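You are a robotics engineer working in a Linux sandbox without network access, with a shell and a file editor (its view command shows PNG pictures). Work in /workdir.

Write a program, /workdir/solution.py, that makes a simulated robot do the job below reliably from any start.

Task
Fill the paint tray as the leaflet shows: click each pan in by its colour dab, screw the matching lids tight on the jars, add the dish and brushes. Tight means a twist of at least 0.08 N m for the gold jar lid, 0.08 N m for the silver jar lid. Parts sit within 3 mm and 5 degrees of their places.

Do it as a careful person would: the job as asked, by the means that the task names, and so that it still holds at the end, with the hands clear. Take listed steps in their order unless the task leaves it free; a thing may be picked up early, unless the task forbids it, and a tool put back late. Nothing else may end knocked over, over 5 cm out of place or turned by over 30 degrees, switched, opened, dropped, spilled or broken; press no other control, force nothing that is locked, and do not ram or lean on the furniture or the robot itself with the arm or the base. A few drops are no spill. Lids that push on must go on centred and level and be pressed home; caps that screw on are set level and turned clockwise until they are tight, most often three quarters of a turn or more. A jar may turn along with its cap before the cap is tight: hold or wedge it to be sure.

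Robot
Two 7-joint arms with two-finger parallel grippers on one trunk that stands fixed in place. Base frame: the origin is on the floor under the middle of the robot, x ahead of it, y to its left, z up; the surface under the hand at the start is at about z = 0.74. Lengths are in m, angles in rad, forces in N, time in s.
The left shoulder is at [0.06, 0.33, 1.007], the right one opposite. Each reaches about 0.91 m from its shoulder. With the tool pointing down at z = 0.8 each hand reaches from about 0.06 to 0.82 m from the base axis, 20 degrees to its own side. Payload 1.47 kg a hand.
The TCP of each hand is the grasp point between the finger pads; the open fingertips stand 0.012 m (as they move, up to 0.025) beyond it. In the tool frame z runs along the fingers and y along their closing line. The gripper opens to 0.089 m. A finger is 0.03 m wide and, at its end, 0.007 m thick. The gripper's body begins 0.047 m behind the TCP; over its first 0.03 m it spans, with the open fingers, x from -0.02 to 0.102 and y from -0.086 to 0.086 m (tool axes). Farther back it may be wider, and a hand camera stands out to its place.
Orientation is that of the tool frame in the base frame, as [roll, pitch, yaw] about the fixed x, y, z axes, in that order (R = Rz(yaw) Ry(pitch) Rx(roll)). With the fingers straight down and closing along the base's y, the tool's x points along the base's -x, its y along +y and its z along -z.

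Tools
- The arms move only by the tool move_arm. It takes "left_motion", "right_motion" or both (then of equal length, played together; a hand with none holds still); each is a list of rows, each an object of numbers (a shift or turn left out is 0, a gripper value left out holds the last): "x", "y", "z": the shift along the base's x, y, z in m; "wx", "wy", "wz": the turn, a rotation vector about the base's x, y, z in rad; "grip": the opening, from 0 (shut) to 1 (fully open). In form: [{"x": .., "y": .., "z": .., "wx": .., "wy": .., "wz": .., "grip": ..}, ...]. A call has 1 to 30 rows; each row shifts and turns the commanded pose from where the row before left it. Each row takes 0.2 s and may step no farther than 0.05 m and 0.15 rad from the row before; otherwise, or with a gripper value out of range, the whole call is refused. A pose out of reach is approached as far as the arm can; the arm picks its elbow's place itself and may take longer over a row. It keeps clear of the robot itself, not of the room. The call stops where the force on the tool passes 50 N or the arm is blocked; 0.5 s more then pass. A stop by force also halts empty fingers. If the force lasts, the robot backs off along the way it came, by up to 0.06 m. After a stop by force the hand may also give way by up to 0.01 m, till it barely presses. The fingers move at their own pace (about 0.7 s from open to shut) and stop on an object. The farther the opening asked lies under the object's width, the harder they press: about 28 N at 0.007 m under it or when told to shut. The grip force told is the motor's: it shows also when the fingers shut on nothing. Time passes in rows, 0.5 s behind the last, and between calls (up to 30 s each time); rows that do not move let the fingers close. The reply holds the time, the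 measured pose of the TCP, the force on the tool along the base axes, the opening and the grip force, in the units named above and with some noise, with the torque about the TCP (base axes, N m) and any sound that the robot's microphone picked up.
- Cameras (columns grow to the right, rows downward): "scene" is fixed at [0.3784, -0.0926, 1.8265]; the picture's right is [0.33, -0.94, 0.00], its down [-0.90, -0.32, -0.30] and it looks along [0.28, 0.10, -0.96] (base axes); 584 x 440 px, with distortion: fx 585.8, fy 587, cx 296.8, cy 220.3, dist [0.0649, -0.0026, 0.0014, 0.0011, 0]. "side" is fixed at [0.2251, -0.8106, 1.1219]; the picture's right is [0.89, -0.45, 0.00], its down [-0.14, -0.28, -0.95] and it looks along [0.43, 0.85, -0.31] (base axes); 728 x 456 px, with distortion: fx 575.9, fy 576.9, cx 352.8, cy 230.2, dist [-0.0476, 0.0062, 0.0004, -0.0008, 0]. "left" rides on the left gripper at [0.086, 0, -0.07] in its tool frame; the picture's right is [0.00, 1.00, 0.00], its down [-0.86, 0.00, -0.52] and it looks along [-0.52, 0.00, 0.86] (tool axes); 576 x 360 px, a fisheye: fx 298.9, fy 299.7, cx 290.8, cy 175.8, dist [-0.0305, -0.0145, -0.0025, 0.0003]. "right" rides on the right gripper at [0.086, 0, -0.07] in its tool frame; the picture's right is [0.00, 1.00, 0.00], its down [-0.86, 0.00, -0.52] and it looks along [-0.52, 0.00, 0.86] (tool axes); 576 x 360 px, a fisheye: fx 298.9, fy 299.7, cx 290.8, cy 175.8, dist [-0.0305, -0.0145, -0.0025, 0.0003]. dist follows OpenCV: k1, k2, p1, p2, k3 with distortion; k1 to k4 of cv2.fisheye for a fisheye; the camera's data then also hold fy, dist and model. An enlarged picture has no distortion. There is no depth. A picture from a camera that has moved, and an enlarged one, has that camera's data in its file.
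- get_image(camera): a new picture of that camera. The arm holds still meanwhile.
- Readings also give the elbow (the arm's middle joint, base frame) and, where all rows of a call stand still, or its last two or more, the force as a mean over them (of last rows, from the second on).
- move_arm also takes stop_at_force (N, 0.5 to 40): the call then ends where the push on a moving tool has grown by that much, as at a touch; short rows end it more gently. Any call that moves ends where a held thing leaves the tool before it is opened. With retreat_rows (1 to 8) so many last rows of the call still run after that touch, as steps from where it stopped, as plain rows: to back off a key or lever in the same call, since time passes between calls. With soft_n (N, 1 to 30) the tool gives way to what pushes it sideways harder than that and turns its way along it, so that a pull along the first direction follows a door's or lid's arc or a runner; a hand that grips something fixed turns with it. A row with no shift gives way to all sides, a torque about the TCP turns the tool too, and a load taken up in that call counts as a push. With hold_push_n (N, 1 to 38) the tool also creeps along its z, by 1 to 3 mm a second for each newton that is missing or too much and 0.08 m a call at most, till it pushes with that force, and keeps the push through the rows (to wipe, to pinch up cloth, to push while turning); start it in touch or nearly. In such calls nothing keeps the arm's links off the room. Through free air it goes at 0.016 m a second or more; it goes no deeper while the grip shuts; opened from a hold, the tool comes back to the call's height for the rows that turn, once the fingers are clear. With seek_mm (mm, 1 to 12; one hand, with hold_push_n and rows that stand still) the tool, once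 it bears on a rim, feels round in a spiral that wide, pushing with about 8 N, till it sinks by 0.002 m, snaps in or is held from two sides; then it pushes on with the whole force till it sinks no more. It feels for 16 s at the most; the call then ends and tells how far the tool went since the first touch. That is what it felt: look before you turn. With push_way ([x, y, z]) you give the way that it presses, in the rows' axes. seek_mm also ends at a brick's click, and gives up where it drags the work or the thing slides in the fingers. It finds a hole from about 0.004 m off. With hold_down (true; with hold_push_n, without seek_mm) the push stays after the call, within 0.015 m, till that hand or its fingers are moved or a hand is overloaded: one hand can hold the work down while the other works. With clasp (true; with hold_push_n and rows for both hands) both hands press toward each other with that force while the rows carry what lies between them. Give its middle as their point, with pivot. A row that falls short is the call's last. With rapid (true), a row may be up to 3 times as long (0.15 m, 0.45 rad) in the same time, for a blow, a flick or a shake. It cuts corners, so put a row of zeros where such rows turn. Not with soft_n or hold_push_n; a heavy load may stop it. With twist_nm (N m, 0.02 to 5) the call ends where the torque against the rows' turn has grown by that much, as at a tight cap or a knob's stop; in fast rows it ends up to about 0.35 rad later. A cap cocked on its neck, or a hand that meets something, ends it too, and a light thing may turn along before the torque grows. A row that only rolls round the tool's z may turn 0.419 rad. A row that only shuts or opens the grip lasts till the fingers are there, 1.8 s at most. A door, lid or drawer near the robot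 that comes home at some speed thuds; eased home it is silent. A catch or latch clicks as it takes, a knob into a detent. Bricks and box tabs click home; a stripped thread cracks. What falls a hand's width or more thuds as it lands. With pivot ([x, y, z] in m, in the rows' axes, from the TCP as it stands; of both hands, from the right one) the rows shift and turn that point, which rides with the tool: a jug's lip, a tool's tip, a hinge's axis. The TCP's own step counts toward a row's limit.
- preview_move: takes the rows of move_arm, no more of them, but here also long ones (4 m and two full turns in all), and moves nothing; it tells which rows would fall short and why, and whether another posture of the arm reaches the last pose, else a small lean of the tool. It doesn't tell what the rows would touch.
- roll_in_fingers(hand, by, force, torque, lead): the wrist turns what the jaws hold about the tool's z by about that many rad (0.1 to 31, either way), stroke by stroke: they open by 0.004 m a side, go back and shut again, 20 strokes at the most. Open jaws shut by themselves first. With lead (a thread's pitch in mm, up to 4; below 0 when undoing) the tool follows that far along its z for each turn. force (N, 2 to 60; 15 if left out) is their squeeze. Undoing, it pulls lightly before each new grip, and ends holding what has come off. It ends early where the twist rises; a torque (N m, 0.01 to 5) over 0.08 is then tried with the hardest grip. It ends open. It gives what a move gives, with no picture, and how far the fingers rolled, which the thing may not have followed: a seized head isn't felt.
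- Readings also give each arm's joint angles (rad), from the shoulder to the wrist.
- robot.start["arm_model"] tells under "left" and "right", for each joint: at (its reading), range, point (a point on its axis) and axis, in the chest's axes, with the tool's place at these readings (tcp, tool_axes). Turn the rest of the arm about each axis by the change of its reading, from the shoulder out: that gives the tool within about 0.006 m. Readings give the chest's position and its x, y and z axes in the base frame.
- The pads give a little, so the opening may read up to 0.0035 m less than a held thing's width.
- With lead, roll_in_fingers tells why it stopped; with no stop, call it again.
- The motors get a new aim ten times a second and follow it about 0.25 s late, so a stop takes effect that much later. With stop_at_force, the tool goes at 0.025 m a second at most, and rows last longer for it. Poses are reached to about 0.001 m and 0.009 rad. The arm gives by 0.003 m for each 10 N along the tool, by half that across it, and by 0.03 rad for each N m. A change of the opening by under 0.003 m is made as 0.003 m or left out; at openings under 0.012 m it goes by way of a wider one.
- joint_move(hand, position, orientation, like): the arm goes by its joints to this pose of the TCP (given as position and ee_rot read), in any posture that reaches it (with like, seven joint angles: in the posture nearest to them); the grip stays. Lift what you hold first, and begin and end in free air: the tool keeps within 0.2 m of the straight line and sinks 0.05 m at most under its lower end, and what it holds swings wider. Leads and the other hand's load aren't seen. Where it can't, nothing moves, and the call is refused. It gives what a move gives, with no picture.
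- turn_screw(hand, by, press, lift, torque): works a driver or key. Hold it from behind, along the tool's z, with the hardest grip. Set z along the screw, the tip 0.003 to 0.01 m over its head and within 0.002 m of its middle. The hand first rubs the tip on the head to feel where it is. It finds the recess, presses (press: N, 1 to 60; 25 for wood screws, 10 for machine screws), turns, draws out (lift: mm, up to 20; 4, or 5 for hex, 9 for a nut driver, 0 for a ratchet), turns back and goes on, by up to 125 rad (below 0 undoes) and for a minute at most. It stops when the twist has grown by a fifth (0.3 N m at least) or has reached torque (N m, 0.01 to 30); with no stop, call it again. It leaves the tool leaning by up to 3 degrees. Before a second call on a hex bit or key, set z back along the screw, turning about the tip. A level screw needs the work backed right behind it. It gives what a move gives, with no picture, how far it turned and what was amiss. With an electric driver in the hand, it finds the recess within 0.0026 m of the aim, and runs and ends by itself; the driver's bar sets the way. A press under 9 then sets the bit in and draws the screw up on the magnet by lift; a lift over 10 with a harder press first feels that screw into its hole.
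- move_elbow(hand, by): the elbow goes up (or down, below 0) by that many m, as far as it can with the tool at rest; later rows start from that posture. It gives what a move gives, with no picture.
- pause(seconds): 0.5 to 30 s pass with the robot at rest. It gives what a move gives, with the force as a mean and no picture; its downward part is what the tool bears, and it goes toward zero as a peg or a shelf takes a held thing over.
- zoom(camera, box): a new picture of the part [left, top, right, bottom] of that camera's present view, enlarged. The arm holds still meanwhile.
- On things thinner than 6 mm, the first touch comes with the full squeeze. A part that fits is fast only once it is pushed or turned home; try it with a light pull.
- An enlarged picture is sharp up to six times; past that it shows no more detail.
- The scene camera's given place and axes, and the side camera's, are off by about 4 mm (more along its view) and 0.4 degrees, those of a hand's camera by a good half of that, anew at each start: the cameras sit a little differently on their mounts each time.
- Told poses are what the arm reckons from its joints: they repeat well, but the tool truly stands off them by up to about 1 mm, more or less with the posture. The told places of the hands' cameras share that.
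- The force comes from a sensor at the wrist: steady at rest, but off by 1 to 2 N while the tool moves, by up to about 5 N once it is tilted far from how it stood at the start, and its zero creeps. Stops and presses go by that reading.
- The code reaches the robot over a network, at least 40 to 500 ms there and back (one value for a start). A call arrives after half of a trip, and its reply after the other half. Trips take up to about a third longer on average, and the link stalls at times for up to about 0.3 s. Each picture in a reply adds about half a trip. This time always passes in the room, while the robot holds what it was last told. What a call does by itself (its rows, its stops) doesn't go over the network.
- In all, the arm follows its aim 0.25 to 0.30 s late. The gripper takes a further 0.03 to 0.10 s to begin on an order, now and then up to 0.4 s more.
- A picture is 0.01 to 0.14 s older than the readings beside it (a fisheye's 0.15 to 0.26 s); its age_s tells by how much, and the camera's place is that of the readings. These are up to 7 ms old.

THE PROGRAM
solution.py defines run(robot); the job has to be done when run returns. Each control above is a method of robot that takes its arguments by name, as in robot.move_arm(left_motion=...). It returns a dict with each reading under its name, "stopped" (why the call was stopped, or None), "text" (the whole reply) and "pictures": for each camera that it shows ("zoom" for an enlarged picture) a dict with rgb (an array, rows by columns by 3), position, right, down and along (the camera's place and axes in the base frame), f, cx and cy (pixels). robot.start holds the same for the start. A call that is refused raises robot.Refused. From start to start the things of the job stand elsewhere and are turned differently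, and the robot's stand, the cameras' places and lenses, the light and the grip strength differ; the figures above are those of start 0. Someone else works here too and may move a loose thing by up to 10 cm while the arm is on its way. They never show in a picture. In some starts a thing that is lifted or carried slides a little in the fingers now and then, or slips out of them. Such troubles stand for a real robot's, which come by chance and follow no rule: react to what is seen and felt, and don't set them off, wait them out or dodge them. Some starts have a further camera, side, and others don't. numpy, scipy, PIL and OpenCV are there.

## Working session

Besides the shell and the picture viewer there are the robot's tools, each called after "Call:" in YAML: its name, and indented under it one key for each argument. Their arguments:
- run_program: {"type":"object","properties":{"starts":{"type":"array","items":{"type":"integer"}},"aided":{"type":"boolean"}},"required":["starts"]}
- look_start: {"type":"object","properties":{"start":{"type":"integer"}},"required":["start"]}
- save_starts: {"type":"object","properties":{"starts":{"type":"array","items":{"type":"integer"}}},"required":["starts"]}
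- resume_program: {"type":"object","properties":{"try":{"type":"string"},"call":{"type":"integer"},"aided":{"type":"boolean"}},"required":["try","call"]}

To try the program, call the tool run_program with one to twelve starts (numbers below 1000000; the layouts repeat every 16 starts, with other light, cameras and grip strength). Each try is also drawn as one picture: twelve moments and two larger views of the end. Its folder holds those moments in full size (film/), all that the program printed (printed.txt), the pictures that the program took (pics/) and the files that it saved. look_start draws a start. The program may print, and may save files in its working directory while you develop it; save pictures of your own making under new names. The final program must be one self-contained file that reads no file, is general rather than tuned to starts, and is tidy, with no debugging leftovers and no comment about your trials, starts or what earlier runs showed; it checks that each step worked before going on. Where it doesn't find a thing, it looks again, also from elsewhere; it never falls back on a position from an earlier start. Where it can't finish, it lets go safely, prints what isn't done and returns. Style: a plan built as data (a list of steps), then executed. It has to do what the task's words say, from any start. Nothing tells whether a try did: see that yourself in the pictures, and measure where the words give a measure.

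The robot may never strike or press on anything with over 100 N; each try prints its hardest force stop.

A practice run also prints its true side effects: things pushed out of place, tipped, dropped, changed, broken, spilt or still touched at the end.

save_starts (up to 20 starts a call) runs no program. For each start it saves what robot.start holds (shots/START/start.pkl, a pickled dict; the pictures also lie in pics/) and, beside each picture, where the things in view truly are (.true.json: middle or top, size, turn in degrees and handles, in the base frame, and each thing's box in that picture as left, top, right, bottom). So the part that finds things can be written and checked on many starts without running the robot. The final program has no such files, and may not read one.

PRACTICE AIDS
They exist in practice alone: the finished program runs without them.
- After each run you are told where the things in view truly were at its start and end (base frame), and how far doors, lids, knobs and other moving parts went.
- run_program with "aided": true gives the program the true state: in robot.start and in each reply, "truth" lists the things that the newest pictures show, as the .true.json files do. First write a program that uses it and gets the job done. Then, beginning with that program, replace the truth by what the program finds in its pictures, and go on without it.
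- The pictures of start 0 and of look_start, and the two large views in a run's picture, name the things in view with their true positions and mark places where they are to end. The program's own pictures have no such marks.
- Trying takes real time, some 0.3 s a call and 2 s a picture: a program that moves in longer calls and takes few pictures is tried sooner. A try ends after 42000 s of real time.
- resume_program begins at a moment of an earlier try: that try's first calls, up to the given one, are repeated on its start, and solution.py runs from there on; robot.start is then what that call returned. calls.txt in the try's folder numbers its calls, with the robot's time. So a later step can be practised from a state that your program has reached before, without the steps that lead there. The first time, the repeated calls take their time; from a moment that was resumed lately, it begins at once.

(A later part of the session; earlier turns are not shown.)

```bash
cd /workdir && cat src/f_plan.py
```

```text
# ---------------------------------------------------------------- the plan

Step = namedtuple("Step", "action name kind place shade after")  # shade: a colour, or the dab that shows it

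PAN_NAMES = "white yellow orange red pink purple blue teal green brown grey black".split()
METALS = {"gold": (170, 130, 35), "silver": (150, 150, 150)}
LID_SEAT, CRADLE_SEAT = 25.2, 6.3
DAB_FACE = prism(grid((-6, -3, 0, 3, 6), (-2, 0, 2)), 0)


def on_tray(x, y, z=0.0):
    return Pose(np.array([x, y, z]) * MM)


def make_plan():
    """The leaflet's steps, in its order."""
    plan = [Step("click", f"{name} pan", PAN, on_tray(*well), on_tray(*dab), None)
            for name, well, dab in zip(PAN_NAMES, WELLS, DABS)]
    plan += [Step("seat", f"{metal} jar", JAR, on_tray(*SOCKETS[metal]), METALS[metal], None) for metal in METALS]
    plan += [Step("screw", f"{metal} lid", LID, on_tray(*SOCKETS[metal], LID_SEAT), METALS[metal], f"{metal} jar")
             for metal in METALS]
    plan += [Step("seat", "dish", DISH, on_tray(*DISH_FRAME), None, None)]
    plan += [Step("seat", f"{name} brush", BRUSH, on_tray(*cradle, CRADLE_SEAT), None, None)
             for name, cradle in zip(("first", "second"), CRADLES)]
    return plan


# ---------------------------------------------------------------- grips

# hold: the tool's pose on the part; rest: its pose over a spot on which it sets the part down;
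# upright: whether the part can be placed so; spin: a turn of a round part that is taken for none;
# slack: the gap between each finger and the part before they shut; left: the quarter turns that remain after it
Grip = namedtuple("Grip", "hold rest width cost upright spin slack left", defaults=(False, Pose(), 6 * MM, 0))


def spans(kind):
    """Headings of the hand on a part, and the part's width between the fingers at each."""
    count = {LID: 12, BRUSH: 2}.get(kind, 4)
    return [(2 * np.pi * k / count, kind.size[0 if count == 4 and k % 2 else 1]) for k in range(count)]


def make_grips(kind):
    """Ways to hold an upright part. A leaning hand reaches farther, but only to fetch the part nearer."""
    grips = []
    for yaw, width in spans(kind):
        ahead, aside = heading(yaw), heading(yaw + np.pi / 2)
        cost = 0.0 if width == kind.size[1] else 1.0
        for shift in (0, 3 * MM, -3 * MM) if kind is PAN else (0,):
            hold = tool_pose(shift * ahead + kind.tips * UP, yaw)
            grips.append(Grip(hold, hold, width, cost + abs(shift) * 10, True))
        if kind is BRUSH:
            for lean in (-0.25, -0.12, 0.12, 0.25):
                grips.append(Grip(hold, hold, width, cost + 3 * abs(lean), True, kind.spun(lean * FREE[3])))
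            continue
        for lean in np.arange(0.15, 1.0, 0.1):
            tips = min(10.5, 17.5 * np.sin(lean)) * MM * ahead + max(kind.tips, (1.5 + 15 * np.sin(lean)) * MM) * UP
            hold = tool_pose(tips, yaw, -lean * aside)
            grips.append(Grip(hold, hold, width, cost / 2 + 4 * lean))
    return grips


GRIPS = {kind: make_grips(kind) for kind in (PAN, JAR, LID, DISH, BRUSH)}
WALL_GRIPS = [tool_pose(np.array([x, y, 2.5]) * MM, yaw + k * np.pi) for k in (0, 1) for x, y, yaw in
              ((98, -96.5, 0), (-57, 96.5, 0), (-151.5, 21, np.pi / 2), (151.5, -5, np.pi / 2))]


def righting_turns(kind, up):
    """For a part with a direction up: the tool's axes on it, its width there, the tool's lean at
    setting it down again, the quarter turns still to be made after that, and a cost."""
    ways = [(heading(yaw - np.pi / 2), width) for yaw, width in spans(kind)]
    ways += [(k * UP, kind.size[2]) for k in (-1, 1) if kind in (PAN, LID, DISH)]
    for across, width in ways:
        if abs(across @ up) > 0.55:
            continue
        down = unit(across * (across @ up) - up)
        if across[2]:
            faces = [(heading(k * np.pi / 2), 1) for k in range(4)]
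        elif kind is BRUSH:
            faces = [(UP, 0)]
        else:
            faces = [(UP, 0), (-np.cross(UP, across), 1), (np.cross(UP, across), 1), (-UP, 2)]
        for lean in (0, 0.2, -0.2, 0.4, -0.4, 0.6, 0.8, 1.0):
            R = np.c_[np.cross(across, down), across, down] @ Rot.from_rotvec([0, lean, 0]).as_matrix()
            for face, left in faces:
                flat = np.arctan2(face @ R[:, 0], -face @ R[:, 2])
                for tilt in {min(abs(flat), t) for t in ((0, 0.08) if left or kind is BRUSH else (0, 0.2, 0.45))}:
                    last = flat - np.sign(flat) * tilt
                    if -0.62 < last < 0.7:
                        yield R, width, last, left, 10 * left + 4 * tilt + abs(lean) + abs(last) + 3 * abs(across @ up)


def righting_grips(kind, up, slack):
    """Grips that bring a part which lies anyhow to lie upright, or nearer to that; the best first."""
    options = []
    for R, width, lean, left, cost in righting_turns(kind, up):
        core = (kind.core - kind.middle) @ R
        low, high = core.min(0), core.max(0)
        tips = grid(np.arange(low[0] - 9 * MM, high[0] + 9.5 * MM, 3 * MM), [0],
                    np.arange(low[2] + 2 * MM, high[2] + 4 * MM, 1.5 * MM))
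        pinched = (np.abs(core[:, 0] - tips[:, :1]) < 14 * MM) & (core[:, 2] < tips[:, 2:] - MM)
        share = pinched.sum(1) / pinched.sum(1).max()
        aside = np.abs(pinched @ core[:, 0]) / (pinched.sum(1) + 1e-9)
        rest = tool_pose((0, 0, 0), 0.0, (0, -lean, 0))
        part = ((kind.corners - kind.middle) @ R @ rest.R[2]).min() - tips @ rest.R[2]
        drop = np.maximum(0, part - rest(hand_points(width, 0))[:, 2].min() + 1.5 * MM)
        costs = cost + 8 * np.maximum(0, 0.55 - share) + aside / 0.015 + drop / (4 * MM)
        options += [(costs[k], R, width, left, tips[k], rest, drop[k] - part[k])
                    for k in np.flatnonzero((share > 0.18) & (drop < 0.014))]
    for cost, R, width, left, tips, rest, height in sorted(options, key=lambda option: option[0]):
        hold = Pose(kind.middle + R @ (tips - TIP * UP), R)
        rest = rest.shifted((rest.R @ tips) * [1, 1, 0] + height * UP)
        yield Grip(hold, rest, width, cost, slack=slack, left=left)


# ---------------------------------------------------------------- the bench

class Bench:
    """What is known of the table, and which ways of working it allows."""

    def __init__(self, plan, arms):
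        self.plan, self.arms = plan, arms
        self.tray = None
        self.lying = {}  # the poses of loose parts, by name
        self.astray = {}  # for parts that may lie anyhow, where they were last known to be
        self.placed = set()
        self.colours, self.fixtures = {}, {}
        self.reference = None  # the latest overview with no part astray
        self.failures = []  # poses of a tool at which something went wrong

    # -- what is where

    def missing(self, lying):
        known = {*lying, *self.astray, *self.placed}
        return [step for step in self.plan if step.name not in known]

    def take_in(self, view):
        """Reads a view from above; returns its overview and, in the tray's frame, the loose parts and the fixtures."""
        contents = [step.place(step.kind.corners) for step in self.plan if step.name in self.placed]
        tray, support = find_tray(view, contents)
        if support < 0.4:
            raise Trouble("the tray is not in sight")
        sightings, fixtures, loose = find_parts(view, tray)
        lying = {}
        for kind in GRIPS:
            steps = [step for step in self.missing({}) if step.kind is kind]
            seen = [sighting for sighting in sightings if sighting.kind is kind]
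            if not steps or not seen:
                continue
            colours = np.array([view.colour(sighting.pose(kind.face)) for sighting in seen])
            cost = np.zeros((len(steps), len(seen))) + [0.4 * (1 - s.score) + 0.01 * s.pose.p[0] for s in seen]
            for row, step in zip(cost, steps):
                if step.shade is not None:
                    shade = view.colour(tray(step.shade(DAB_FACE))) if kind is PAN else step.shade
                    row += np.nan_to_num(colour_gap(shade, colours), nan=0.5)
                if step.name in self.lying:
                    row -= [0.1 * (np.linalg.norm(s.pose.p - self.lying[step.name].p) < 0.025) for s in seen]
            for i, j in zip(*linear_sum_assignment(cost)):
                if cost[i, j] < 0.7:
                    lying[steps[i].name] = tray.inv() * seen[j].pose
                    self.colours.setdefault(steps[i].name, colours[j])
        fixtures = {name: tray.inv()(body) for name, body in fixtures.items()
                    if name == "leaflet" or name not in self.fixtures}
        return Overview(view, tray, loose, set(self.placed)), lying, fixtures

    def adopt(self, lying, fixtures):
        """Takes over the loose parts and the fixtures of a survey."""
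        self.fixtures.update({name: Solid(self.tray(body)) for name, body in fixtures.items()})
        poses = [(step, self.tray * lying[step.name]) for step in self.plan if step.name in lying]
        self.lying = {step.name: pose.at_level(self.levels(step.kind, pose)[0]) for step, pose in poses}

    def clues(self, step, overview, compare):
        """Stretches of an overview's lines of sight on which it shows something that is not accounted for."""
        view, into = overview.view, overview.tray * self.tray.inv()
        known = [pose(kind.corners) for pose, kind in self.parts(step)] + [s.corners for s in self.fixtures.values()]
        evidence = (overview.loose > silhouette(view, map(into, known), 6)).astype(np.float32)
        if compare and self.reference:
            added = [(overview.tray * other.place, other.kind, self.colours.get(other.name, 0))
                     for other in self.plan if other.name in self.placed - self.reference.placed]
            evidence += tray_changes(overview, self.reference, added)
        for spot in blobs(evidence, step.kind, self.astray[step.name]):
            yield into.inv()([view.lift(spot, TABLE + height) for height in SEARCH_HEIGHTS])

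    def parts(self, but=None):
        """Pose and kind of each part whose whereabouts are known."""
        return [(self.tray * step.place if step.name in self.placed else self.lying[step.name], step.kind)
                for step in self.plan if step is not but and (step.name in self.placed or step.name in self.lying)]

    def bodies(self, but=None):
        return [pose(kind.corners) for pose, kind in self.parts(but)]

    def places(self, step):
        """A step's place on the tray, in each of the turns that look the same."""
        return [step.place * Pose.flat(0, 0, 0, 2 * np.pi * k / step.kind.turns) for k in range(step.kind.turns)]

    def in_place(self, step, pose):
        """Whether a part at a pose is in its place, or at least ready to be fastened there."""
        errors = [(self.tray * place).inv() * pose for place in self.places(step)]
        height = (7 if step.kind is LID else 2) * MM
        return any(np.hypot(*error.p[:2]) < 2 * MM and error.p[2] < height and error.lean < 0.08
                   and (step.kind.round or abs(error.yaw) < 0.06) for error in errors)

    def lies_upright(self, step, pose):
        """Whether a part at a pose stands on the table; with nothing to lean on, a slight lean is taken for none."""
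        alone = self.room(pose(step.kind.skin), step) > 3 * MM
        return pose.lean < (0.25 if alone else 0.1) and abs(pose.p[2] - TABLE) < 3 * MM

    def levels(self, kind, pose):
        """The levels at which a part that was seen from above may lie: a brush may be on its rest."""
        if kind is not BRUSH:
            return [TABLE]
        if "rest" not in self.fixtures:
            return [TABLE + BRUSH_REST, TABLE]
        on_rest = self.fixtures["rest"].clearance(pose.at_level(TABLE + 3 * MM).p[None]) < 0
        return [TABLE + BRUSH_REST if on_rest else TABLE]

    # -- room to work

    def clear_level(self):
        """A level above everything but the leaflet."""
        return max([TABLE + FLOOR + 14 * MM] + [body[:, 2].max() for body in self.bodies()]) + 7 * MM

    def room(self, points, but=None, tray=True):
        """How far some points are from the nearest obstacle."""
        obstacles = [(pose, kind.solid) for pose, kind in self.parts(but) if np.linalg.norm(pose.p - points[0]) < 0.2]
        obstacles += [(Pose(), solid) for solid in self.fixtures.values()] + [(self.tray, TRAY_BLOCKS)] * tray
        strays = [np.linalg.norm(points - self.astray[step.name], axis=1).min() - step.kind.size[1] / 2
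                  for step in self.plan if but and step is not but and step.name in self.astray]
        return min([0.1, *strays] + [solid.clearance(pose.inv()(points)) for pose, solid in obstacles])

    def strain(self, arm, tool, width, slack, step, tray=True):
        """A cost for bringing a hand down to a pose; infinite if it cannot get there."""
        if not (arm.reaches(tool) and arm.reaches(on_approach(tool, TABLE + 0.11))):
            return np.inf
        points = tool(hand_points(width, slack))
        if points[:, 2].min() < TABLE + MM or (room := self.room(points, step, tray)) < 0.8 * MM:
            return np.inf
        failures = sum(np.linalg.norm(tool.p - other.p) < 5 * MM and np.trace(tool.R @ other.R.T) > 2.95
                       for other in self.failures)
        return (0.05 * arm.roll_at(tool) ** 2 + 2 * max(0.0, 1 - room / (4 * MM)) + 0.3 * (not arm.reaches(tool, 0.01))
                + 3 * arm.straightens(tool) + 0.6 * failures)

    def ways_to_take(self, step, pose):
        """Cost, arm and grip of each way to take an upright part, the best first."""
        ways = [(grip.cost + self.strain(arm, pose * grip.spin * grip.hold, grip.width, grip.slack, step), arm, grip)
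                for arm in self.arms for grip in GRIPS[step.kind]]
        return sorted((way for way in ways if way[0] < np.inf), key=lambda way: way[0])

    def way_to_place(self, step, arm, grip):
        """The cost of placing a part with a grip, and the best of its like-looking places on the tray."""
        return min(((self.strain(arm, self.tray * place * grip.hold, grip.width, 4 * MM, step, False), place)
                    for place in self.places(step)), key=lambda way: way[0]) if grip.upright else (np.inf, None)

    def direct_way(self, step, pose):
        """The best arm, grip and place for bringing a part from a pose to the tray in one go, if any."""
        best = (np.inf, None)
        for cost, arm, grip in self.ways_to_take(step, pose):
            if cost < best[0]:
                strain, place = self.way_to_place(step, arm, grip)
                if cost + strain < best[0]:
                    best = (cost + strain, (arm, grip, place))
        return best[1]

    def handy(self, step, pose):
        """Whether a part can go from a pose to the tray in one go, with some reach to spare."""
        way = self.direct_way(step, pose)
        return way and self.direct_way(step, pose.shifted(0.01 * heading(way[0].bearing(pose.p))))

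    def way_to_right(self, step, pose, slack=3.5 * MM, below=np.inf):
        """The best arm and grip, if any, for taking up a part that lies anyhow, at a cost below a limit."""
        best = (below, None)
        for grip in righting_grips(step.kind, pose.R[2], slack):
            if grip.cost >= best[0]:
                break
            tool, hand = pose * grip.hold, hand_points(grip.width, grip.slack)
            for arm in self.arms:
                cost = grip.cost + self.strain(arm, tool, grip.width, grip.slack, step)
                if cost < best[0] and all(self.room(on_approach(tool, tool.p[2] + rise)(hand), step) > 0
                                          for rise in (8 * MM, 16 * MM)):
                    best = (cost, (arm, grip))
        return best[1]

    def free_spot(self, step, arm, grip, start, onward):
        """A pose on the open table where an arm can set a part down; onward, one to place it from.
        A part that is not upright yet has to lie so that its next turn can be made."""
        goal, half = (self.tray * step.place).p, np.linalg.norm(step.kind.size[:2]) / 2
        pull = 1.3 if onward else 0.3
        spots = sorted(grid(np.arange(0.35, 0.76, 0.02), np.arange(-0.5, 0.5, 0.02), [TABLE]),
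                       key=lambda spot: np.linalg.norm(spot - start) + pull * np.linalg.norm(spot - goal))
        yaw, lean = yaw_and_lean(grip.rest.R)
        rolls = (0.8, -0.8, 1.4, -1.4) if np.linalg.norm(lean) > 0.5 else (0, 0.8, -0.8, 1.6, -1.6)
        for margin in (0.03, 0.012):
            for spot in spots:
                if self.room(spot[None] + 5 * MM * UP, step) < min(half, 0.04) + margin:
                    continue
                for pose in (Pose.flat(*spot, arm.bearing(spot) + roll - yaw) for roll in rolls):
                    part = pose * grip.rest * grip.hold.inv()
                    body = part(step.kind.skin)
                    if (self.strain(arm, pose * grip.rest, grip.width, 6 * MM, step) < 0.3 and body[:, 0].min() > 0.32
                            and self.room(body, step) > margin and (not onward or self.handy(step, part))
                            and (not grip.left or self.way_to_right(step, part, below=10 * grip.left - 1))):
                        return pose
        raise Trouble(f"there is no free spot for the {step.name}")

    def workable(self, tray, spare):
        """Whether each open place of the tray at a pose is in some arm's reach and off the leaflet."""
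        for spot in [(tray * step.place).at_level(TABLE).p for step in self.plan if step.name not in self.placed]:
            if not any(arm.reaches(tool_pose(spot + 0.085 * UP, arm.bearing(spot)), spare) for arm in self.arms):
                return False
            if "leaflet" in self.fixtures and self.fixtures["leaflet"].clearance(spot[None]) < 0.055:
                return False
        return True

    def tray_shift(self):
        """A short way to slide the tray that makes it workable and keeps it off other things."""
        others = [pose(kind.corners) for pose, kind in self.parts() if pose.p[2] < TABLE + FLOOR - 2 * MM]
        others = np.vstack(others + [solid.corners for solid in self.fixtures.values()] + [[0, 0, 0]])

        def cost(shift):
            swept = footprint(np.vstack([self.tray(TRAY_BODY), self.tray(TRAY_BODY) + shift]))
            return np.linalg.norm(shift) + 3 * max(0.0, 0.015 - outside(swept, others).min())

        shifts = grid(np.arange(-0.2, 0.001, 0.01), np.arange(-0.15, 0.151, 0.01), [0])
        for shift in sorted(shifts, key=cost):
            if (self.tray(TRAY_BODY) + shift)[:, 0].min() > 0.28 and self.workable(self.tray.shifted(shift), 0.008):
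                return shift
        raise Trouble("there is no room to bring the tray within reach")
```

```bash
cd /workdir && cat src/g_job.py
```

```text
# ---------------------------------------------------------------- the work

TRIES, PATIENCE = 8, 40  # troubles put up with in one step, and in all
STAGES = 9  # of fetching, turning and placing a part, in one try
FAULTS = (Trouble, ArithmeticError, LookupError, ValueError, cv2.error)
CLICK_FORCES = (22, 31, 38, 43, 47)
LID_TORQUE, LID_PITCH, LID_CAUGHT = 0.18, 3.0, 6.5 * MM
SURE, LIKELY = 1.2, 0.5  # evidence for the pose of a part that has gone astray
Load = namedtuple("Load", "step arm grip origin held support")  # held: the part's pose in the tool's frame


def fit_in_hand(view, kind, held):
    """Fits a held part along the fingers' width; returns its pose in the tool's frame and its support."""
    along = np.array([[*held.R[0], 0, 0, 0]])
    pose, support = fit(view, kind.parts, view.tool * held, along, (2.5, 1.2, 0.6), step=0.6 * MM)
    return view.tool.inv() * pose, support


class Job:
    """Carries out a plan, step by step."""

    def __init__(self, robot, plan):
        self.link = Link(robot)
        self.arms = [Arm(self.link, side) for side in ("left", "right")]
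        self.plan, self.bench = plan, Bench(plan, self.arms)
        self.busy = set(self.arms)  # the arms that are over the table
        self.load, self.target = None, None  # what is in a hand, and the pose at which a hand last set to work
        self.overview = None  # of the table, for as long as the bench is as surveyed
        self.fastened = set()  # the parts that were heard to click or felt to run tight
        self.troubles = Counter()

    # -- getting about

    def park(self, arm):
        if arm in self.busy:
            side = np.sign(arm.shoulder[1])
            arm.unwind()
            arm.travel(tool_pose([0.22, 0.52 * side, 1.05], -0.5 * side), TABLE + 0.145)
            self.busy.remove(arm)

    def bring(self, arm, goal, level, **options):
        """Takes a hand to above a pose, once the other is out of its way."""
        for other in self.arms:
            if other is not arm:
                self.park(other)
        self.busy.add(arm)
        for _ in range(2):
            if arm.tangled or not self.load:
                arm.unwind()
            arm.travel(goal, level, **options)
            if self.load or not arm.wound:
                break

    def carry(self, goal):
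        """Takes the load to above a pose of the tool, just clear of everything."""
        step, arm, grip, _, held, _ = self.load
        points = np.vstack([held(step.kind.corners), hand_points(grip.width, 0)])
        hang = max(-(points @ R[2]).min() for R in (arm.aim.R, goal.R))
        swing = 0.012 * np.linalg.norm(arm.aim.R[2] - goal.R[2])
        self.target = goal
        self.bring(arm, goal, self.bench.clear_level() + hang + swing, speed=0.14)

    def nearest(self, spot):
        return sorted(self.arms, key=lambda arm: np.linalg.norm(arm.shoulder - spot))

    # -- looking

    def survey(self):
        """Finds the tray and the loose parts, with the scene camera and, for what that misses, with the hands'."""
        bench, overviews, lying, fixtures = self.bench, [], {}, {}
        for looker in (None, *self.arms):
            try:
                overview, parts, bodies = bench.take_in(self.overlook(looker))
            except Trouble as trouble:
                print(trouble)
                continue
            overviews.append(overview)
            lying, fixtures = {**parts, **lying}, {**bodies, **fixtures}
            if looker is None and not bench.astray:
                bench.reference = overview
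            if not bench.missing(lying):
                break
        if not overviews:
            raise Trouble("the tray was not found")
        bench.tray = overviews[0].tray
        bench.adopt(lying, fixtures)
        arms = self.nearest(bench.tray.p)
        for arm in arms[::-1]:
            if arm.mount is None:
                self.calibrate(arm)
            elif arm is arms[0]:
                bench.tray = self.view_tray(arm, bench.tray.p, 0.0, 0.14, 0.024)[1]
        bench.adopt(lying, fixtures)
        self.overview = overviews[0]

    def refresh(self):
        if self.overview is None:
            self.survey()

    def overlook(self, arm):
        """A view of the table from above, by the scene camera or by a hand's."""
        for other in self.arms:
            if other is not arm:
                self.park(other)
        if arm is None:
            return top_view(self.link, "scene", 8)
        self.bring(arm, tool_pose([0.6, 0.75 * arm.shoulder[1], 1.1], 0.0, (0, -0.45, 0)), 1.03, opening=JAWS)
        return top_view(self.link, arm.side, 4, arm.mount or Pose())

    def hover(self, arm, spot, roll, height):
        """Brings an open, rolled hand as nearly above a spot as it can get."""
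        for back in sorted(np.arange(-0.1, 0.4, 0.02), key=abs):
            near = spot - back * heading(arm.bearing(spot))
            tool = tool_pose((*near[:2], TABLE + height), arm.bearing(near) + roll)
            if arm.reaches(tool, 0.02) and self.bench.room(tool(hand_points(JAWS, 0))) > 0.02:
                return self.bring(arm, tool, tool.p[2], opening=JAWS)
        raise Trouble(f"the {arm.side} hand has no room to look from")

    def view_tray(self, arm, spot, roll, height, span):
        """Looks at a spot of the tray with the hand rolled; returns the view and the tray's pose in it."""
        self.hover(arm, spot - 0.05 * heading(arm.bearing(spot) + roll), roll, height)
        view = arm.look(np.r_[(spot + arm.aim.p)[:2] / 2, spot[2]], 0.6)
        return view, self.find_tray_near(view, span)

    def find_tray_near(self, view, span, hide=()):
        """The tray's exact pose in a view from a hand."""
        hide = [*self.bench.bodies(), *hide]
        pose = search(view, TRAY, self.bench.tray, span, max(MM, span / 12), hide=hide)[0]
        pose, support = fit(view, TRAY, pose, FREE[[0, 1, 2, 5]], (4, 2.5, 1.2, 0.6), hide)
        if support < 0.55 or abs(pose.p[2] - TABLE - FLOOR) > 9 * MM:
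            self.overview = None
            raise Trouble("the tray is not where it was")
        return fit(view, TRAY, pose.at_level(TABLE + FLOOR), LEVEL, (2.5, 1.2, 0.6), hide)[0]

    def calibrate(self, arm):
        """Finds how a hand's camera sits on its mount, from views of the tray with the hand turned."""
        bench, outlines = self.bench, []
        for roll, height in ((0.0, 0.16), (2.2, 0.085), (0.8, 0.11), (-0.8, 0.085), (-2.2, 0.1)):
            view, pose = self.view_tray(arm, bench.tray.p, roll, height, 0.012 if outlines else 0.024)
            if not outlines:
                bench.tray = pose
            pose = fit(view, TRAY, pose, FREE[[0, 1, 2, 5]], (2, 1), bench.bodies())[0]
            pose = fit(view, TRAY, pose, FREE, (0.8, 0.5), bench.bodies())[0]
            outlines.append(Outline(view, TRAY, pose, bench.bodies()))
            outlines[-1].match(pose, 0.4 * MM)

        def residuals(x):
            tray, mount = bench.tray * Pose.flat(x[6], x[7], 0, x[8]), Pose.twist(x[:6])
            return (np.concatenate([outline.errors(tray, outline.view.told * mount) for outline in outlines]),
                    np.concatenate([outline.strength for outline in outlines]))

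        x = np.zeros(9)
        for spread in (10, 2, 0.4):
            x = settle(residuals, x, spread * MM, [0.7] * 6 + [0.0] * 3)
        if np.percentile(np.abs(residuals(x)[0]), 70) > 1.2 * MM:
            raise Trouble("the views of the tray do not agree")
        arm.mount, bench.tray = Pose.twist(x[:6]), bench.tray * Pose.flat(x[6], x[7], 0, x[8])

    def locate(self, arm, step):
        """The exact pose of an upright part under a hand. One that keeps giving trouble counts as astray."""
        bench, kind, guess = self.bench, step.kind, self.bench.lying[step.name]
        view = arm.look(guess.p, 0.6 if kind is BRUSH else 0.42)
        turns = [0.0] if kind.round else np.radians([-8, -4, 0, 4, 8])

        def laid(start):
            pose = search(view, kind.parts, start, 14 * MM, MM, turns, count=120)[0]
            return fit(view, kind.parts, pose, kind.free, (2, 1.2, 0.6), step=0.7 * MM)

        pose, support = max((laid(guess.at_level(z)) for z in bench.levels(kind, guess)), key=lambda item: item[1])
        if support < 0.42 or (kind is BRUSH and laid(pose * END_FOR_END)[1] > support + 0.06):
            if self.troubles[step.name] % 2:
                bench.astray[step.name] = bench.lying.pop(step.name)(kind.middle)
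            raise Trouble(f"the {step.name} does not lie as it seemed to")
        return pose

    def inspect(self, step, low, high):
        """Looks from three sides for a part that lies anyhow between two points; returns its pose and the evidence."""
        bench, spot, views = self.bench, (2 * low + high) / 3, []
        arm = self.nearest(spot)[0]
        for roll in (-1.9, 0.0, 1.9):
            self.hover(arm, spot, roll, 0.09)
            views.append(arm.look(spot, 0.6 if step.kind is BRUSH else 0.42))
        near = [(kind.parts, pose) for pose, kind in bench.parts(step) if np.linalg.norm(pose.p - spot) < 0.2]
        return find_in_space(views, step.kind, low, high, [(TRAY, bench.tray), *near],
                             lambda points: min(bench.room(points, step), points[:, 2].min() - TABLE))

    def leads(self, step):
        """Where to look for a part that has gone astray: where the scene camera sees something odd,
        where the part was lost, and where the hands' cameras see something odd."""
        bench, lost = self.bench, self.bench.astray[step.name]
        plumb = np.array([[*lost[:2], TABLE + height] for height in SEARCH_HEIGHTS])
        lines = [*bench.clues(step, self.overview, True), plumb]
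        yield from sorted(lines, key=lambda line: np.linalg.norm(line[0] - lost) > 0.35)
        for arm in self.nearest(lost):
            yield from bench.clues(step, bench.take_in(self.overlook(arm))[0], False)

    def track_down(self, step):
        """The pose of a part that has gone astray."""
        best, tried = (None, LIKELY), []
        for line in self.leads(step):
            if all(np.linalg.norm(line[0] - other) > 0.012 for other in tried):
                tried.append(line[0])
                best = max(best, self.inspect(step, *line), key=lambda item: item[1])
                if best[1] > SURE or (best[0] and len(tried) > 2):
                    break
        if best[0] is None:
            raise Trouble(f"the {step.name} was not found")
        return best[0]

    def look_at_load(self, arm, kind):
        return arm.look(arm.pose(np.array([15, 0, 35]) * MM), 0.6 if kind is BRUSH else 0.5)

    def sits_right(self, view, step):
        """Whether a view shows a part in its place."""
        place = self.bench.tray * step.place
        hide = [body for body in self.bench.bodies(step) if body[:, 2].max() > place.p[2] + step.kind.size[2] - MM]
        pose, support = fit(view, step.kind.parts, place, step.kind.free, (2.5, 1.2, 0.7), hide, 0.7 * MM)
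        error = place.inv() * pose
        return support > 0.4 and np.linalg.norm(error.p) < 2.5 * MM and abs(error.yaw) < np.radians(4)

    # -- handling

    def take(self, step, arm, grip, exact=False):
        """Closes a hand on a part and measures how it sits between the fingers.
        From then on the part counts as astray, until it is known to lie well."""
        bench, kind = self.bench, step.kind
        pose = bench.lying[step.name]
        self.target = tool = pose * grip.spin * grip.hold
        hang = tool.p[2] - tool(hand_points(grip.width, grip.slack))[:, 2].min()
        level = max(bench.clear_level() + hang, tool.p[2] + 0.03)
        self.bring(arm, on_approach(tool, level), level, opening=grip.width + 2 * grip.slack)
        if not exact:
            pose = self.locate(arm, step)
            tool = pose * grip.spin * grip.hold
        arm.move(on_approach(tool, level))
        bench.astray[step.name] = pose(kind.middle)
        del bench.lying[step.name]
        if not arm.descend(tool, (1 if grip.upright else 3) * MM):
            raise Trouble(f"a finger met something at the {step.name}")
        if abs(arm.jaws(0) - grip.width) > 2.5 * MM:
            raise Trouble(f"the fingers did not close on the {step.name} as they should")
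        held = grip.hold.inv()
        held = held.shifted((arm.pose.inv()(pose(kind.middle)) - held(kind.middle)) * [1, 0, 1])
        self.load = Load(step, arm, grip, pose, held, 0.0)
        if not exact:
            self.load = Load(step, arm, grip, pose, *fit_in_hand(self.look_at_load(arm, kind), kind, held))

    def let_go(self, slack):
        """Opens the fingers and lifts them clear."""
        step, arm, grip, _, held, _ = self.load
        self.bench.astray[step.name] = (arm.pose * held)(step.kind.middle)
        self.load = None
        arm.jaws(max(grip.width, arm.width) + 2 * slack)
        arm.rise(step.kind.size[2] + 0.02)

    def set_down(self, spot):
        """Puts the load on the table."""
        step, arm, grip, _, held, _ = self.load
        tool = spot * grip.rest
        self.carry(tool)
        arm.feel(tool.shifted(0.012 * UP), 4) or arm.feel(tool.shifted(-6 * MM * UP), 3, 0.01)
        pose, width = arm.pose * held, arm.width
        self.let_go(6 * MM)
        if grip.rest is grip.hold and abs(pose.p[2] - TABLE) < 5 * MM and abs(width - grip.width) < 2.5 * MM:
            self.bench.lying[step.name] = Pose.flat(*pose.p[:2], TABLE, pose.yaw)
            del self.bench.astray[step.name]
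        else:
            self.overview = None

    def relay(self, step):
        """Moves a part to where an arm can take it to its place."""
        bench = self.bench
        start = bench.lying[step.name]
        ways = bench.ways_to_take(step, start)
        if not ways:
            return self.right(step, start)
        _, arm, grip = ways[0]
        spot = bench.free_spot(step, arm, grip, start.p, True)
        self.take(step, arm, grip)
        self.set_down(spot)

    def right(self, step, pose):
        """Takes up a part that lies anyhow, and sets it on the open table, upright or a quarter turn nearer to that."""
        bench = self.bench
        way = bench.way_to_right(step, pose) or bench.way_to_right(step, pose, 2 * MM)
        if not way:
            raise Trouble(f"no hand can get at the {step.name}")
        arm, grip = way
        spot = bench.free_spot(step, arm, grip, pose.p, False)
        bench.lying[step.name] = pose
        self.take(step, arm, grip, exact=True)
        if arm.feel(arm.aim.shifted(0.015 * UP), 12):
            self.let_go(grip.slack)
            raise Trouble(f"the {step.name} is stuck")
        self.set_down(spot)

    def slide_tray(self):
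        """Draws the tray nearer by its wall."""
        bench = self.bench
        shift, level = bench.tray_shift(), bench.clear_level() + 0.045

        def cost(way):
            arm, hold = way
            tool = bench.tray * hold
            strain = sum(bench.strain(arm, tool.shifted(k * shift), WALL, 4 * MM, None, False) for k in (0, 1))
            return strain + 10 * abs(np.cross(tool.p - bench.tray.p, unit(shift))[2])

        arm, hold = way = min(((arm, hold) for arm in self.arms for hold in WALL_GRIPS), key=cost)
        if cost(way) == np.inf:
            raise Trouble("no hand can get at the tray's wall")
        self.target = bench.tray * hold
        self.bring(arm, self.target, level, opening=0.017)
        bench.tray = self.find_tray_near(arm.look(self.target(TIP * UP), 0.6), 8 * MM)
        arm.move((bench.tray * hold).at_level(level))
        if not arm.descend(bench.tray * hold, 2 * MM) or abs(arm.jaws(0) - WALL) > 2.5 * MM:
            raise Trouble("the fingers did not get hold of the tray's wall")
        self.overview = None
        arm.feel(arm.aim.shifted(shift + 3 * MM * unit(shift)), 25)
        arm.jaws(0.017)
        arm.rise(0.05)

    def aim_load(self, place):
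        """Looks at the load and the tray; returns the tool's pose that has the load in its place."""
        step, arm, _, _, held, support = self.load
        view = self.look_at_load(arm, step.kind)
        self.bench.tray = self.find_tray_near(view, 6 * MM, [(view.tool * held)(step.kind.corners)])
        now, still = fit_in_hand(view, step.kind, held)
        if still < min(0.45, support - 0.15) or abs(now.p[0] - held.p[0]) > 0.7 * MM:
            raise Trouble(f"the {step.name} has slid in the fingers")
        return self.bench.tray * place * held.inv()

    def touch_down(self, goal, hover, force):
        """Lets the load sink toward a pose until it touches."""
        arm = self.load.arm
        above = goal.shifted(hover * UP)
        arm.move(above.at_level(arm.aim.p[2]))
        if not arm.feel(above, 4):
            miss = (above.p - arm.pose.p) * [1, 1, 0]
            arm.feel(arm.aim.shifted(0.7 * miss - 3 * MM * UP), force)
            if not arm.feel(arm.aim.at_level(goal.p[2] - 6 * MM), force, 0.01):
                raise Trouble(f"the {self.load.step.name} was not felt to touch")

    def tuck_in(self, goal, force):
        """Dips a corner of the load into a tight frame, draws it home, levels it and lets it sink."""
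        step, arm, _, _, held, _ = self.load
        length, width, _ = step.kind.size
        corner = held * Pose((-length / 2, -width / 2, 0))

        def tilted(inward, height, tilt):
            twist = np.array([inward, inward, height, tilt / width, -tilt / length, 0]) * MM
            return goal * corner * Pose.twist(twist) * corner.inv()

        arm.move(tilted(2.5, 0, 4.5).at_level(arm.aim.p[2]))
        if not (arm.feel(tilted(2.5, 10, 4.5), 4) or arm.feel(tilted(2.5, 2, 4.5), 4, 0.01)):
            arm.feel(tilted(-1.5, 2, 4.5), 12, 0.006)
            arm.feel(tilted(-1.5, 2.5, 0), 12, 0.006)
            if not arm.feel(tilted(-1, -6, 0), force, 0.01):
                raise Trouble(f"the {step.name} was not felt to touch")

    def lower(self, place, within, force):
        """Lets the load down into its place, where it should come to rest within a height of its seat."""
        step, arm = self.load[:2]
        for shift in (0.0, 0.8 * MM, -0.8 * MM):
            goal = self.aim_load(place) * Pose((shift, 0, 0))
            if step.kind is DISH:
                self.tuck_in(goal, force)
            else:
                self.touch_down(goal, (10 if step.kind is PAN else 15) * MM, force)
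            if arm.pose.p[2] - goal.p[2] < within:
                return
            arm.rise(0.015)
        raise Trouble(f"the {step.name} does not go into its place")

    def press_home(self, step, arm, yaw):
        """Presses on a pan in its well with shut fingers until it is heard to click."""
        tips = tool_pose((self.bench.tray * step.place)(PAN.size[2] * UP), yaw)
        if "snap" not in self.link.heard:
            arm.move(tips.at_level(arm.aim.p[2]), opening=0.0)
            if arm.feel(tips.shifted(5 * MM * UP), 4) or arm.feel(tips.shifted(-6 * MM * UP), 3, 0.01):
                arm.press(CLICK_FORCES, lambda: "snap" in self.link.heard)
            arm.move(tips.shifted(0.025 * UP))
            arm.jaws(0.045)
        if "snap" not in self.link.heard:
            raise Trouble(f"the {step.name} did not click")
        self.fastened.add(step.name)

    def tighten(self, least):
        """Turns the held lid, which its thread has caught, until it is tight; that takes some radians at least."""
        step, arm = self.load[:2]
        turned, stopped = 0.0, None
        try:
            while turned < 20 and not stopped:
                reply = self.link.call("roll_in_fingers", hand=arm.side, by=12.0, force=25,
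                                       torque=LID_TORQUE, lead=LID_PITCH)
                turned, stopped = turned + max(reply["fingers rolled"], 1.0), reply["stopped"]
        finally:
            arm.resume(anew=True)
            self.let_go(6 * MM)
        if "torque asked for" not in str(stopped) or turned < least:
            raise Trouble(f"the {step.name} did not run tight")
        self.fastened.add(step.name)

    # -- the actions of the plan

    def click(self, place):
        step, arm = self.load[:2]
        self.link.heard = ""
        self.lower(place, 2.1 * MM, 5)
        self.let_go(3.5 * MM)
        self.press_home(step, arm, yaw_and_lean(arm.aim.R)[0])

    def seat(self, place):
        self.lower(place, 1.8 * MM, 6)
        self.let_go(4 * MM)

    def screw(self, place):
        step, arm = self.load[:2]
        for _ in range(2):
            goal = self.aim_load(place)
            self.touch_down(goal, 15 * MM, 3)
            arm.feel(arm.aim.at_level(goal.p[2] - 6 * MM), 6, 0.005)
            if arm.pose.p[2] > goal.p[2] + LID_CAUGHT:
                arm.send(STILL, hold_push_n=8, seek_mm=4)
                arm.resume()
            if arm.pose.p[2] < goal.p[2] + LID_CAUGHT:
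                return self.tighten(6.0)
            arm.rise(0.02)
        raise Trouble(f"the {step.name} does not go onto its jar")

    # -- carrying out the plan

    def fasten_in_place(self, step, pose):
        """Finishes a step whose part is found in its place; returns the arm that did it."""
        bench = self.bench
        ways = [way for way in bench.ways_to_take(step, pose) if way[2].upright]
        _, arm, grip = ways[0] if ways else (0, self.nearest(pose.p)[0], GRIPS[step.kind][0])
        bench.lying[step.name] = pose
        if step.kind is LID:
            self.take(step, arm, grip, exact=True)
            self.tighten(0.0)
        else:
            self.link.heard = ""
            self.bring(arm, pose * grip.hold, bench.clear_level() + 0.035)
            self.press_home(step, arm, yaw_and_lean(arm.aim.R)[0])
        return arm

    def retrieve(self, step):
        """Finds a part that has gone astray and, unless it is in its place, sees to its lying upright on the table."""
        bench = self.bench
        pose = self.track_down(step)
        bench.astray[step.name] = pose(step.kind.middle)
        in_place = bench.in_place(step, pose)
        if step.name in self.fastened and (in_place or bench.in_place(step, turned_over(step.kind, pose))):
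            self.count_placed(step)
            return
        self.fastened.discard(step.name)
        if in_place and step.action == "seat":
            self.count_placed(step)
        elif in_place and (step.kind is LID or self.troubles[step.name] % 3):
            self.confirm(step, self.fasten_in_place(step, pose))
        elif bench.lies_upright(step, pose):
            bench.lying[step.name] = Pose.flat(*pose.p[:2], TABLE, pose.yaw)
            del bench.astray[step.name]
        else:
            self.right(step, pose)

    def count_placed(self, step):
        self.bench.placed.add(step.name)
        self.bench.astray.pop(step.name, None)
        self.bench.lying.pop(step.name, None)

    def confirm(self, step, arm):
        """Checks that the part which a hand has just left sits right."""
        place = self.bench.tray * step.place
        view = arm.look(place.p, 0.6)
        self.bench.tray = self.find_tray_near(view, 6 * MM, [place(step.kind.corners)])
        if not self.sits_right(view, step):
            raise Trouble(f"the {step.name} does not sit right")
        self.count_placed(step)

    def place(self, step, arm, grip, place):
        """Brings a part from the table into its place."""
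        self.take(step, arm, grip)
        self.carry(self.bench.tray * place * grip.hold)
        getattr(self, step.action)(place)
        self.confirm(step, arm)

    def perform(self, step):
        """Does a step, with whatever has to be done first so that a hand can do it."""
        bench = self.bench
        for _ in range(STAGES):
            self.refresh()
            if step.name not in bench.lying:
                bench.astray.setdefault(step.name, (bench.tray * step.place).p)
            if not bench.workable(bench.tray, 0.0):
                self.slide_tray()
            elif step.name in bench.astray:
                self.retrieve(step)
            elif way := bench.direct_way(step, bench.lying[step.name]):
                self.place(step, *way)
            else:
                self.relay(step)
            if step.name in bench.placed:
                return
        raise Trouble(f"the {step.name} cannot be brought to its place")

    def audit(self):
        """Looks the tray over, closely where in doubt; what is not seen in its place any more counts as astray."""
        bench = self.bench
        self.refresh()
        doubtful = [step for step in self.plan if step.name in bench.placed]
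        for step, roll in product(doubtful, (0.0, 1.6, -1.6)):
            if step in doubtful:
                spot = (bench.tray * step.place).p
                view, bench.tray = self.view_tray(self.nearest(spot)[0], spot, roll, 0.1, 6 * MM)
                doubtful = [other for other in doubtful if not self.sits_right(view, other)]
        for step in doubtful:
            bench.placed.remove(step.name)
            bench.astray[step.name] = (bench.tray * step.place).p
        if doubtful:
            raise Trouble("not seen in place: " + ", ".join(step.name for step in doubtful))

    def put_back(self):
        """Sets the load down on a free spot; if the table has changed, where it came from; at worst, where it is."""
        step, arm, grip, origin = self.load[:4]
        try:
            back = self.overview is None and grip.rest is grip.hold and origin.p[2] < TABLE + 2 * MM
            self.set_down(origin if back else self.bench.free_spot(step, arm, grip, arm.pose.p, False))
        except FAULTS as trouble:
            print(f"{step.name}: {trouble}")
            if self.load:
                try:
                    arm.feel(arm.aim.at_level(TABLE), 4)
                finally:
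                    self.let_go(6 * MM)

    def recover(self):
        """Frees the hands after a trouble, so that the table can be surveyed anew."""
        if self.target:
            self.bench.failures.append(self.target)
        try:
            for arm in self.busy:
                arm.send(STILL)
                if self.load and arm.width < 4 * MM:
                    self.let_go(0.0)
                elif self.load:
                    arm.rise(0.02)
                    self.put_back()
                else:
                    arm.jaws(arm.width + 8 * MM)
                    arm.rise(0.03)
        finally:
            self.overview, self.target = None, None

    def attempt(self, name, work):
        """Does a piece of work; if that fails, says why and recovers. Tells whether it went well."""
        try:
            work()
            return True
        except FAULTS as trouble:
            self.troubles[name] += 1
            print(f"{name}: {trouble}")
        for _ in range(2):
            try:
                self.recover()
                break
            except FAULTS as trouble:
                print(f"{name}: {trouble}")
        return False

    def next_step(self):
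        placed = self.bench.placed
        return next((step for step in self.plan if step.name not in placed and step.after in placed | {None}
                     and self.troubles[step.name] < TRIES), None)

    def execute(self):
        while self.troubles.total() < PATIENCE:
            step = self.next_step()
            if step:
                self.attempt(step.name, lambda: self.perform(step))
            elif self.troubles["last look"] > 2 or self.attempt("last look", self.audit):
                break
        for arm in self.arms:
            self.attempt("parking", lambda: self.park(arm)) or self.attempt("parking", lambda: self.park(arm))
        undone = [step.name for step in self.plan if step.name not in self.bench.placed]
        print("Not done: " + ", ".join(undone) if undone else "The tray is filled.")


def run(robot):
    Job(robot, make_plan()).execute()
```

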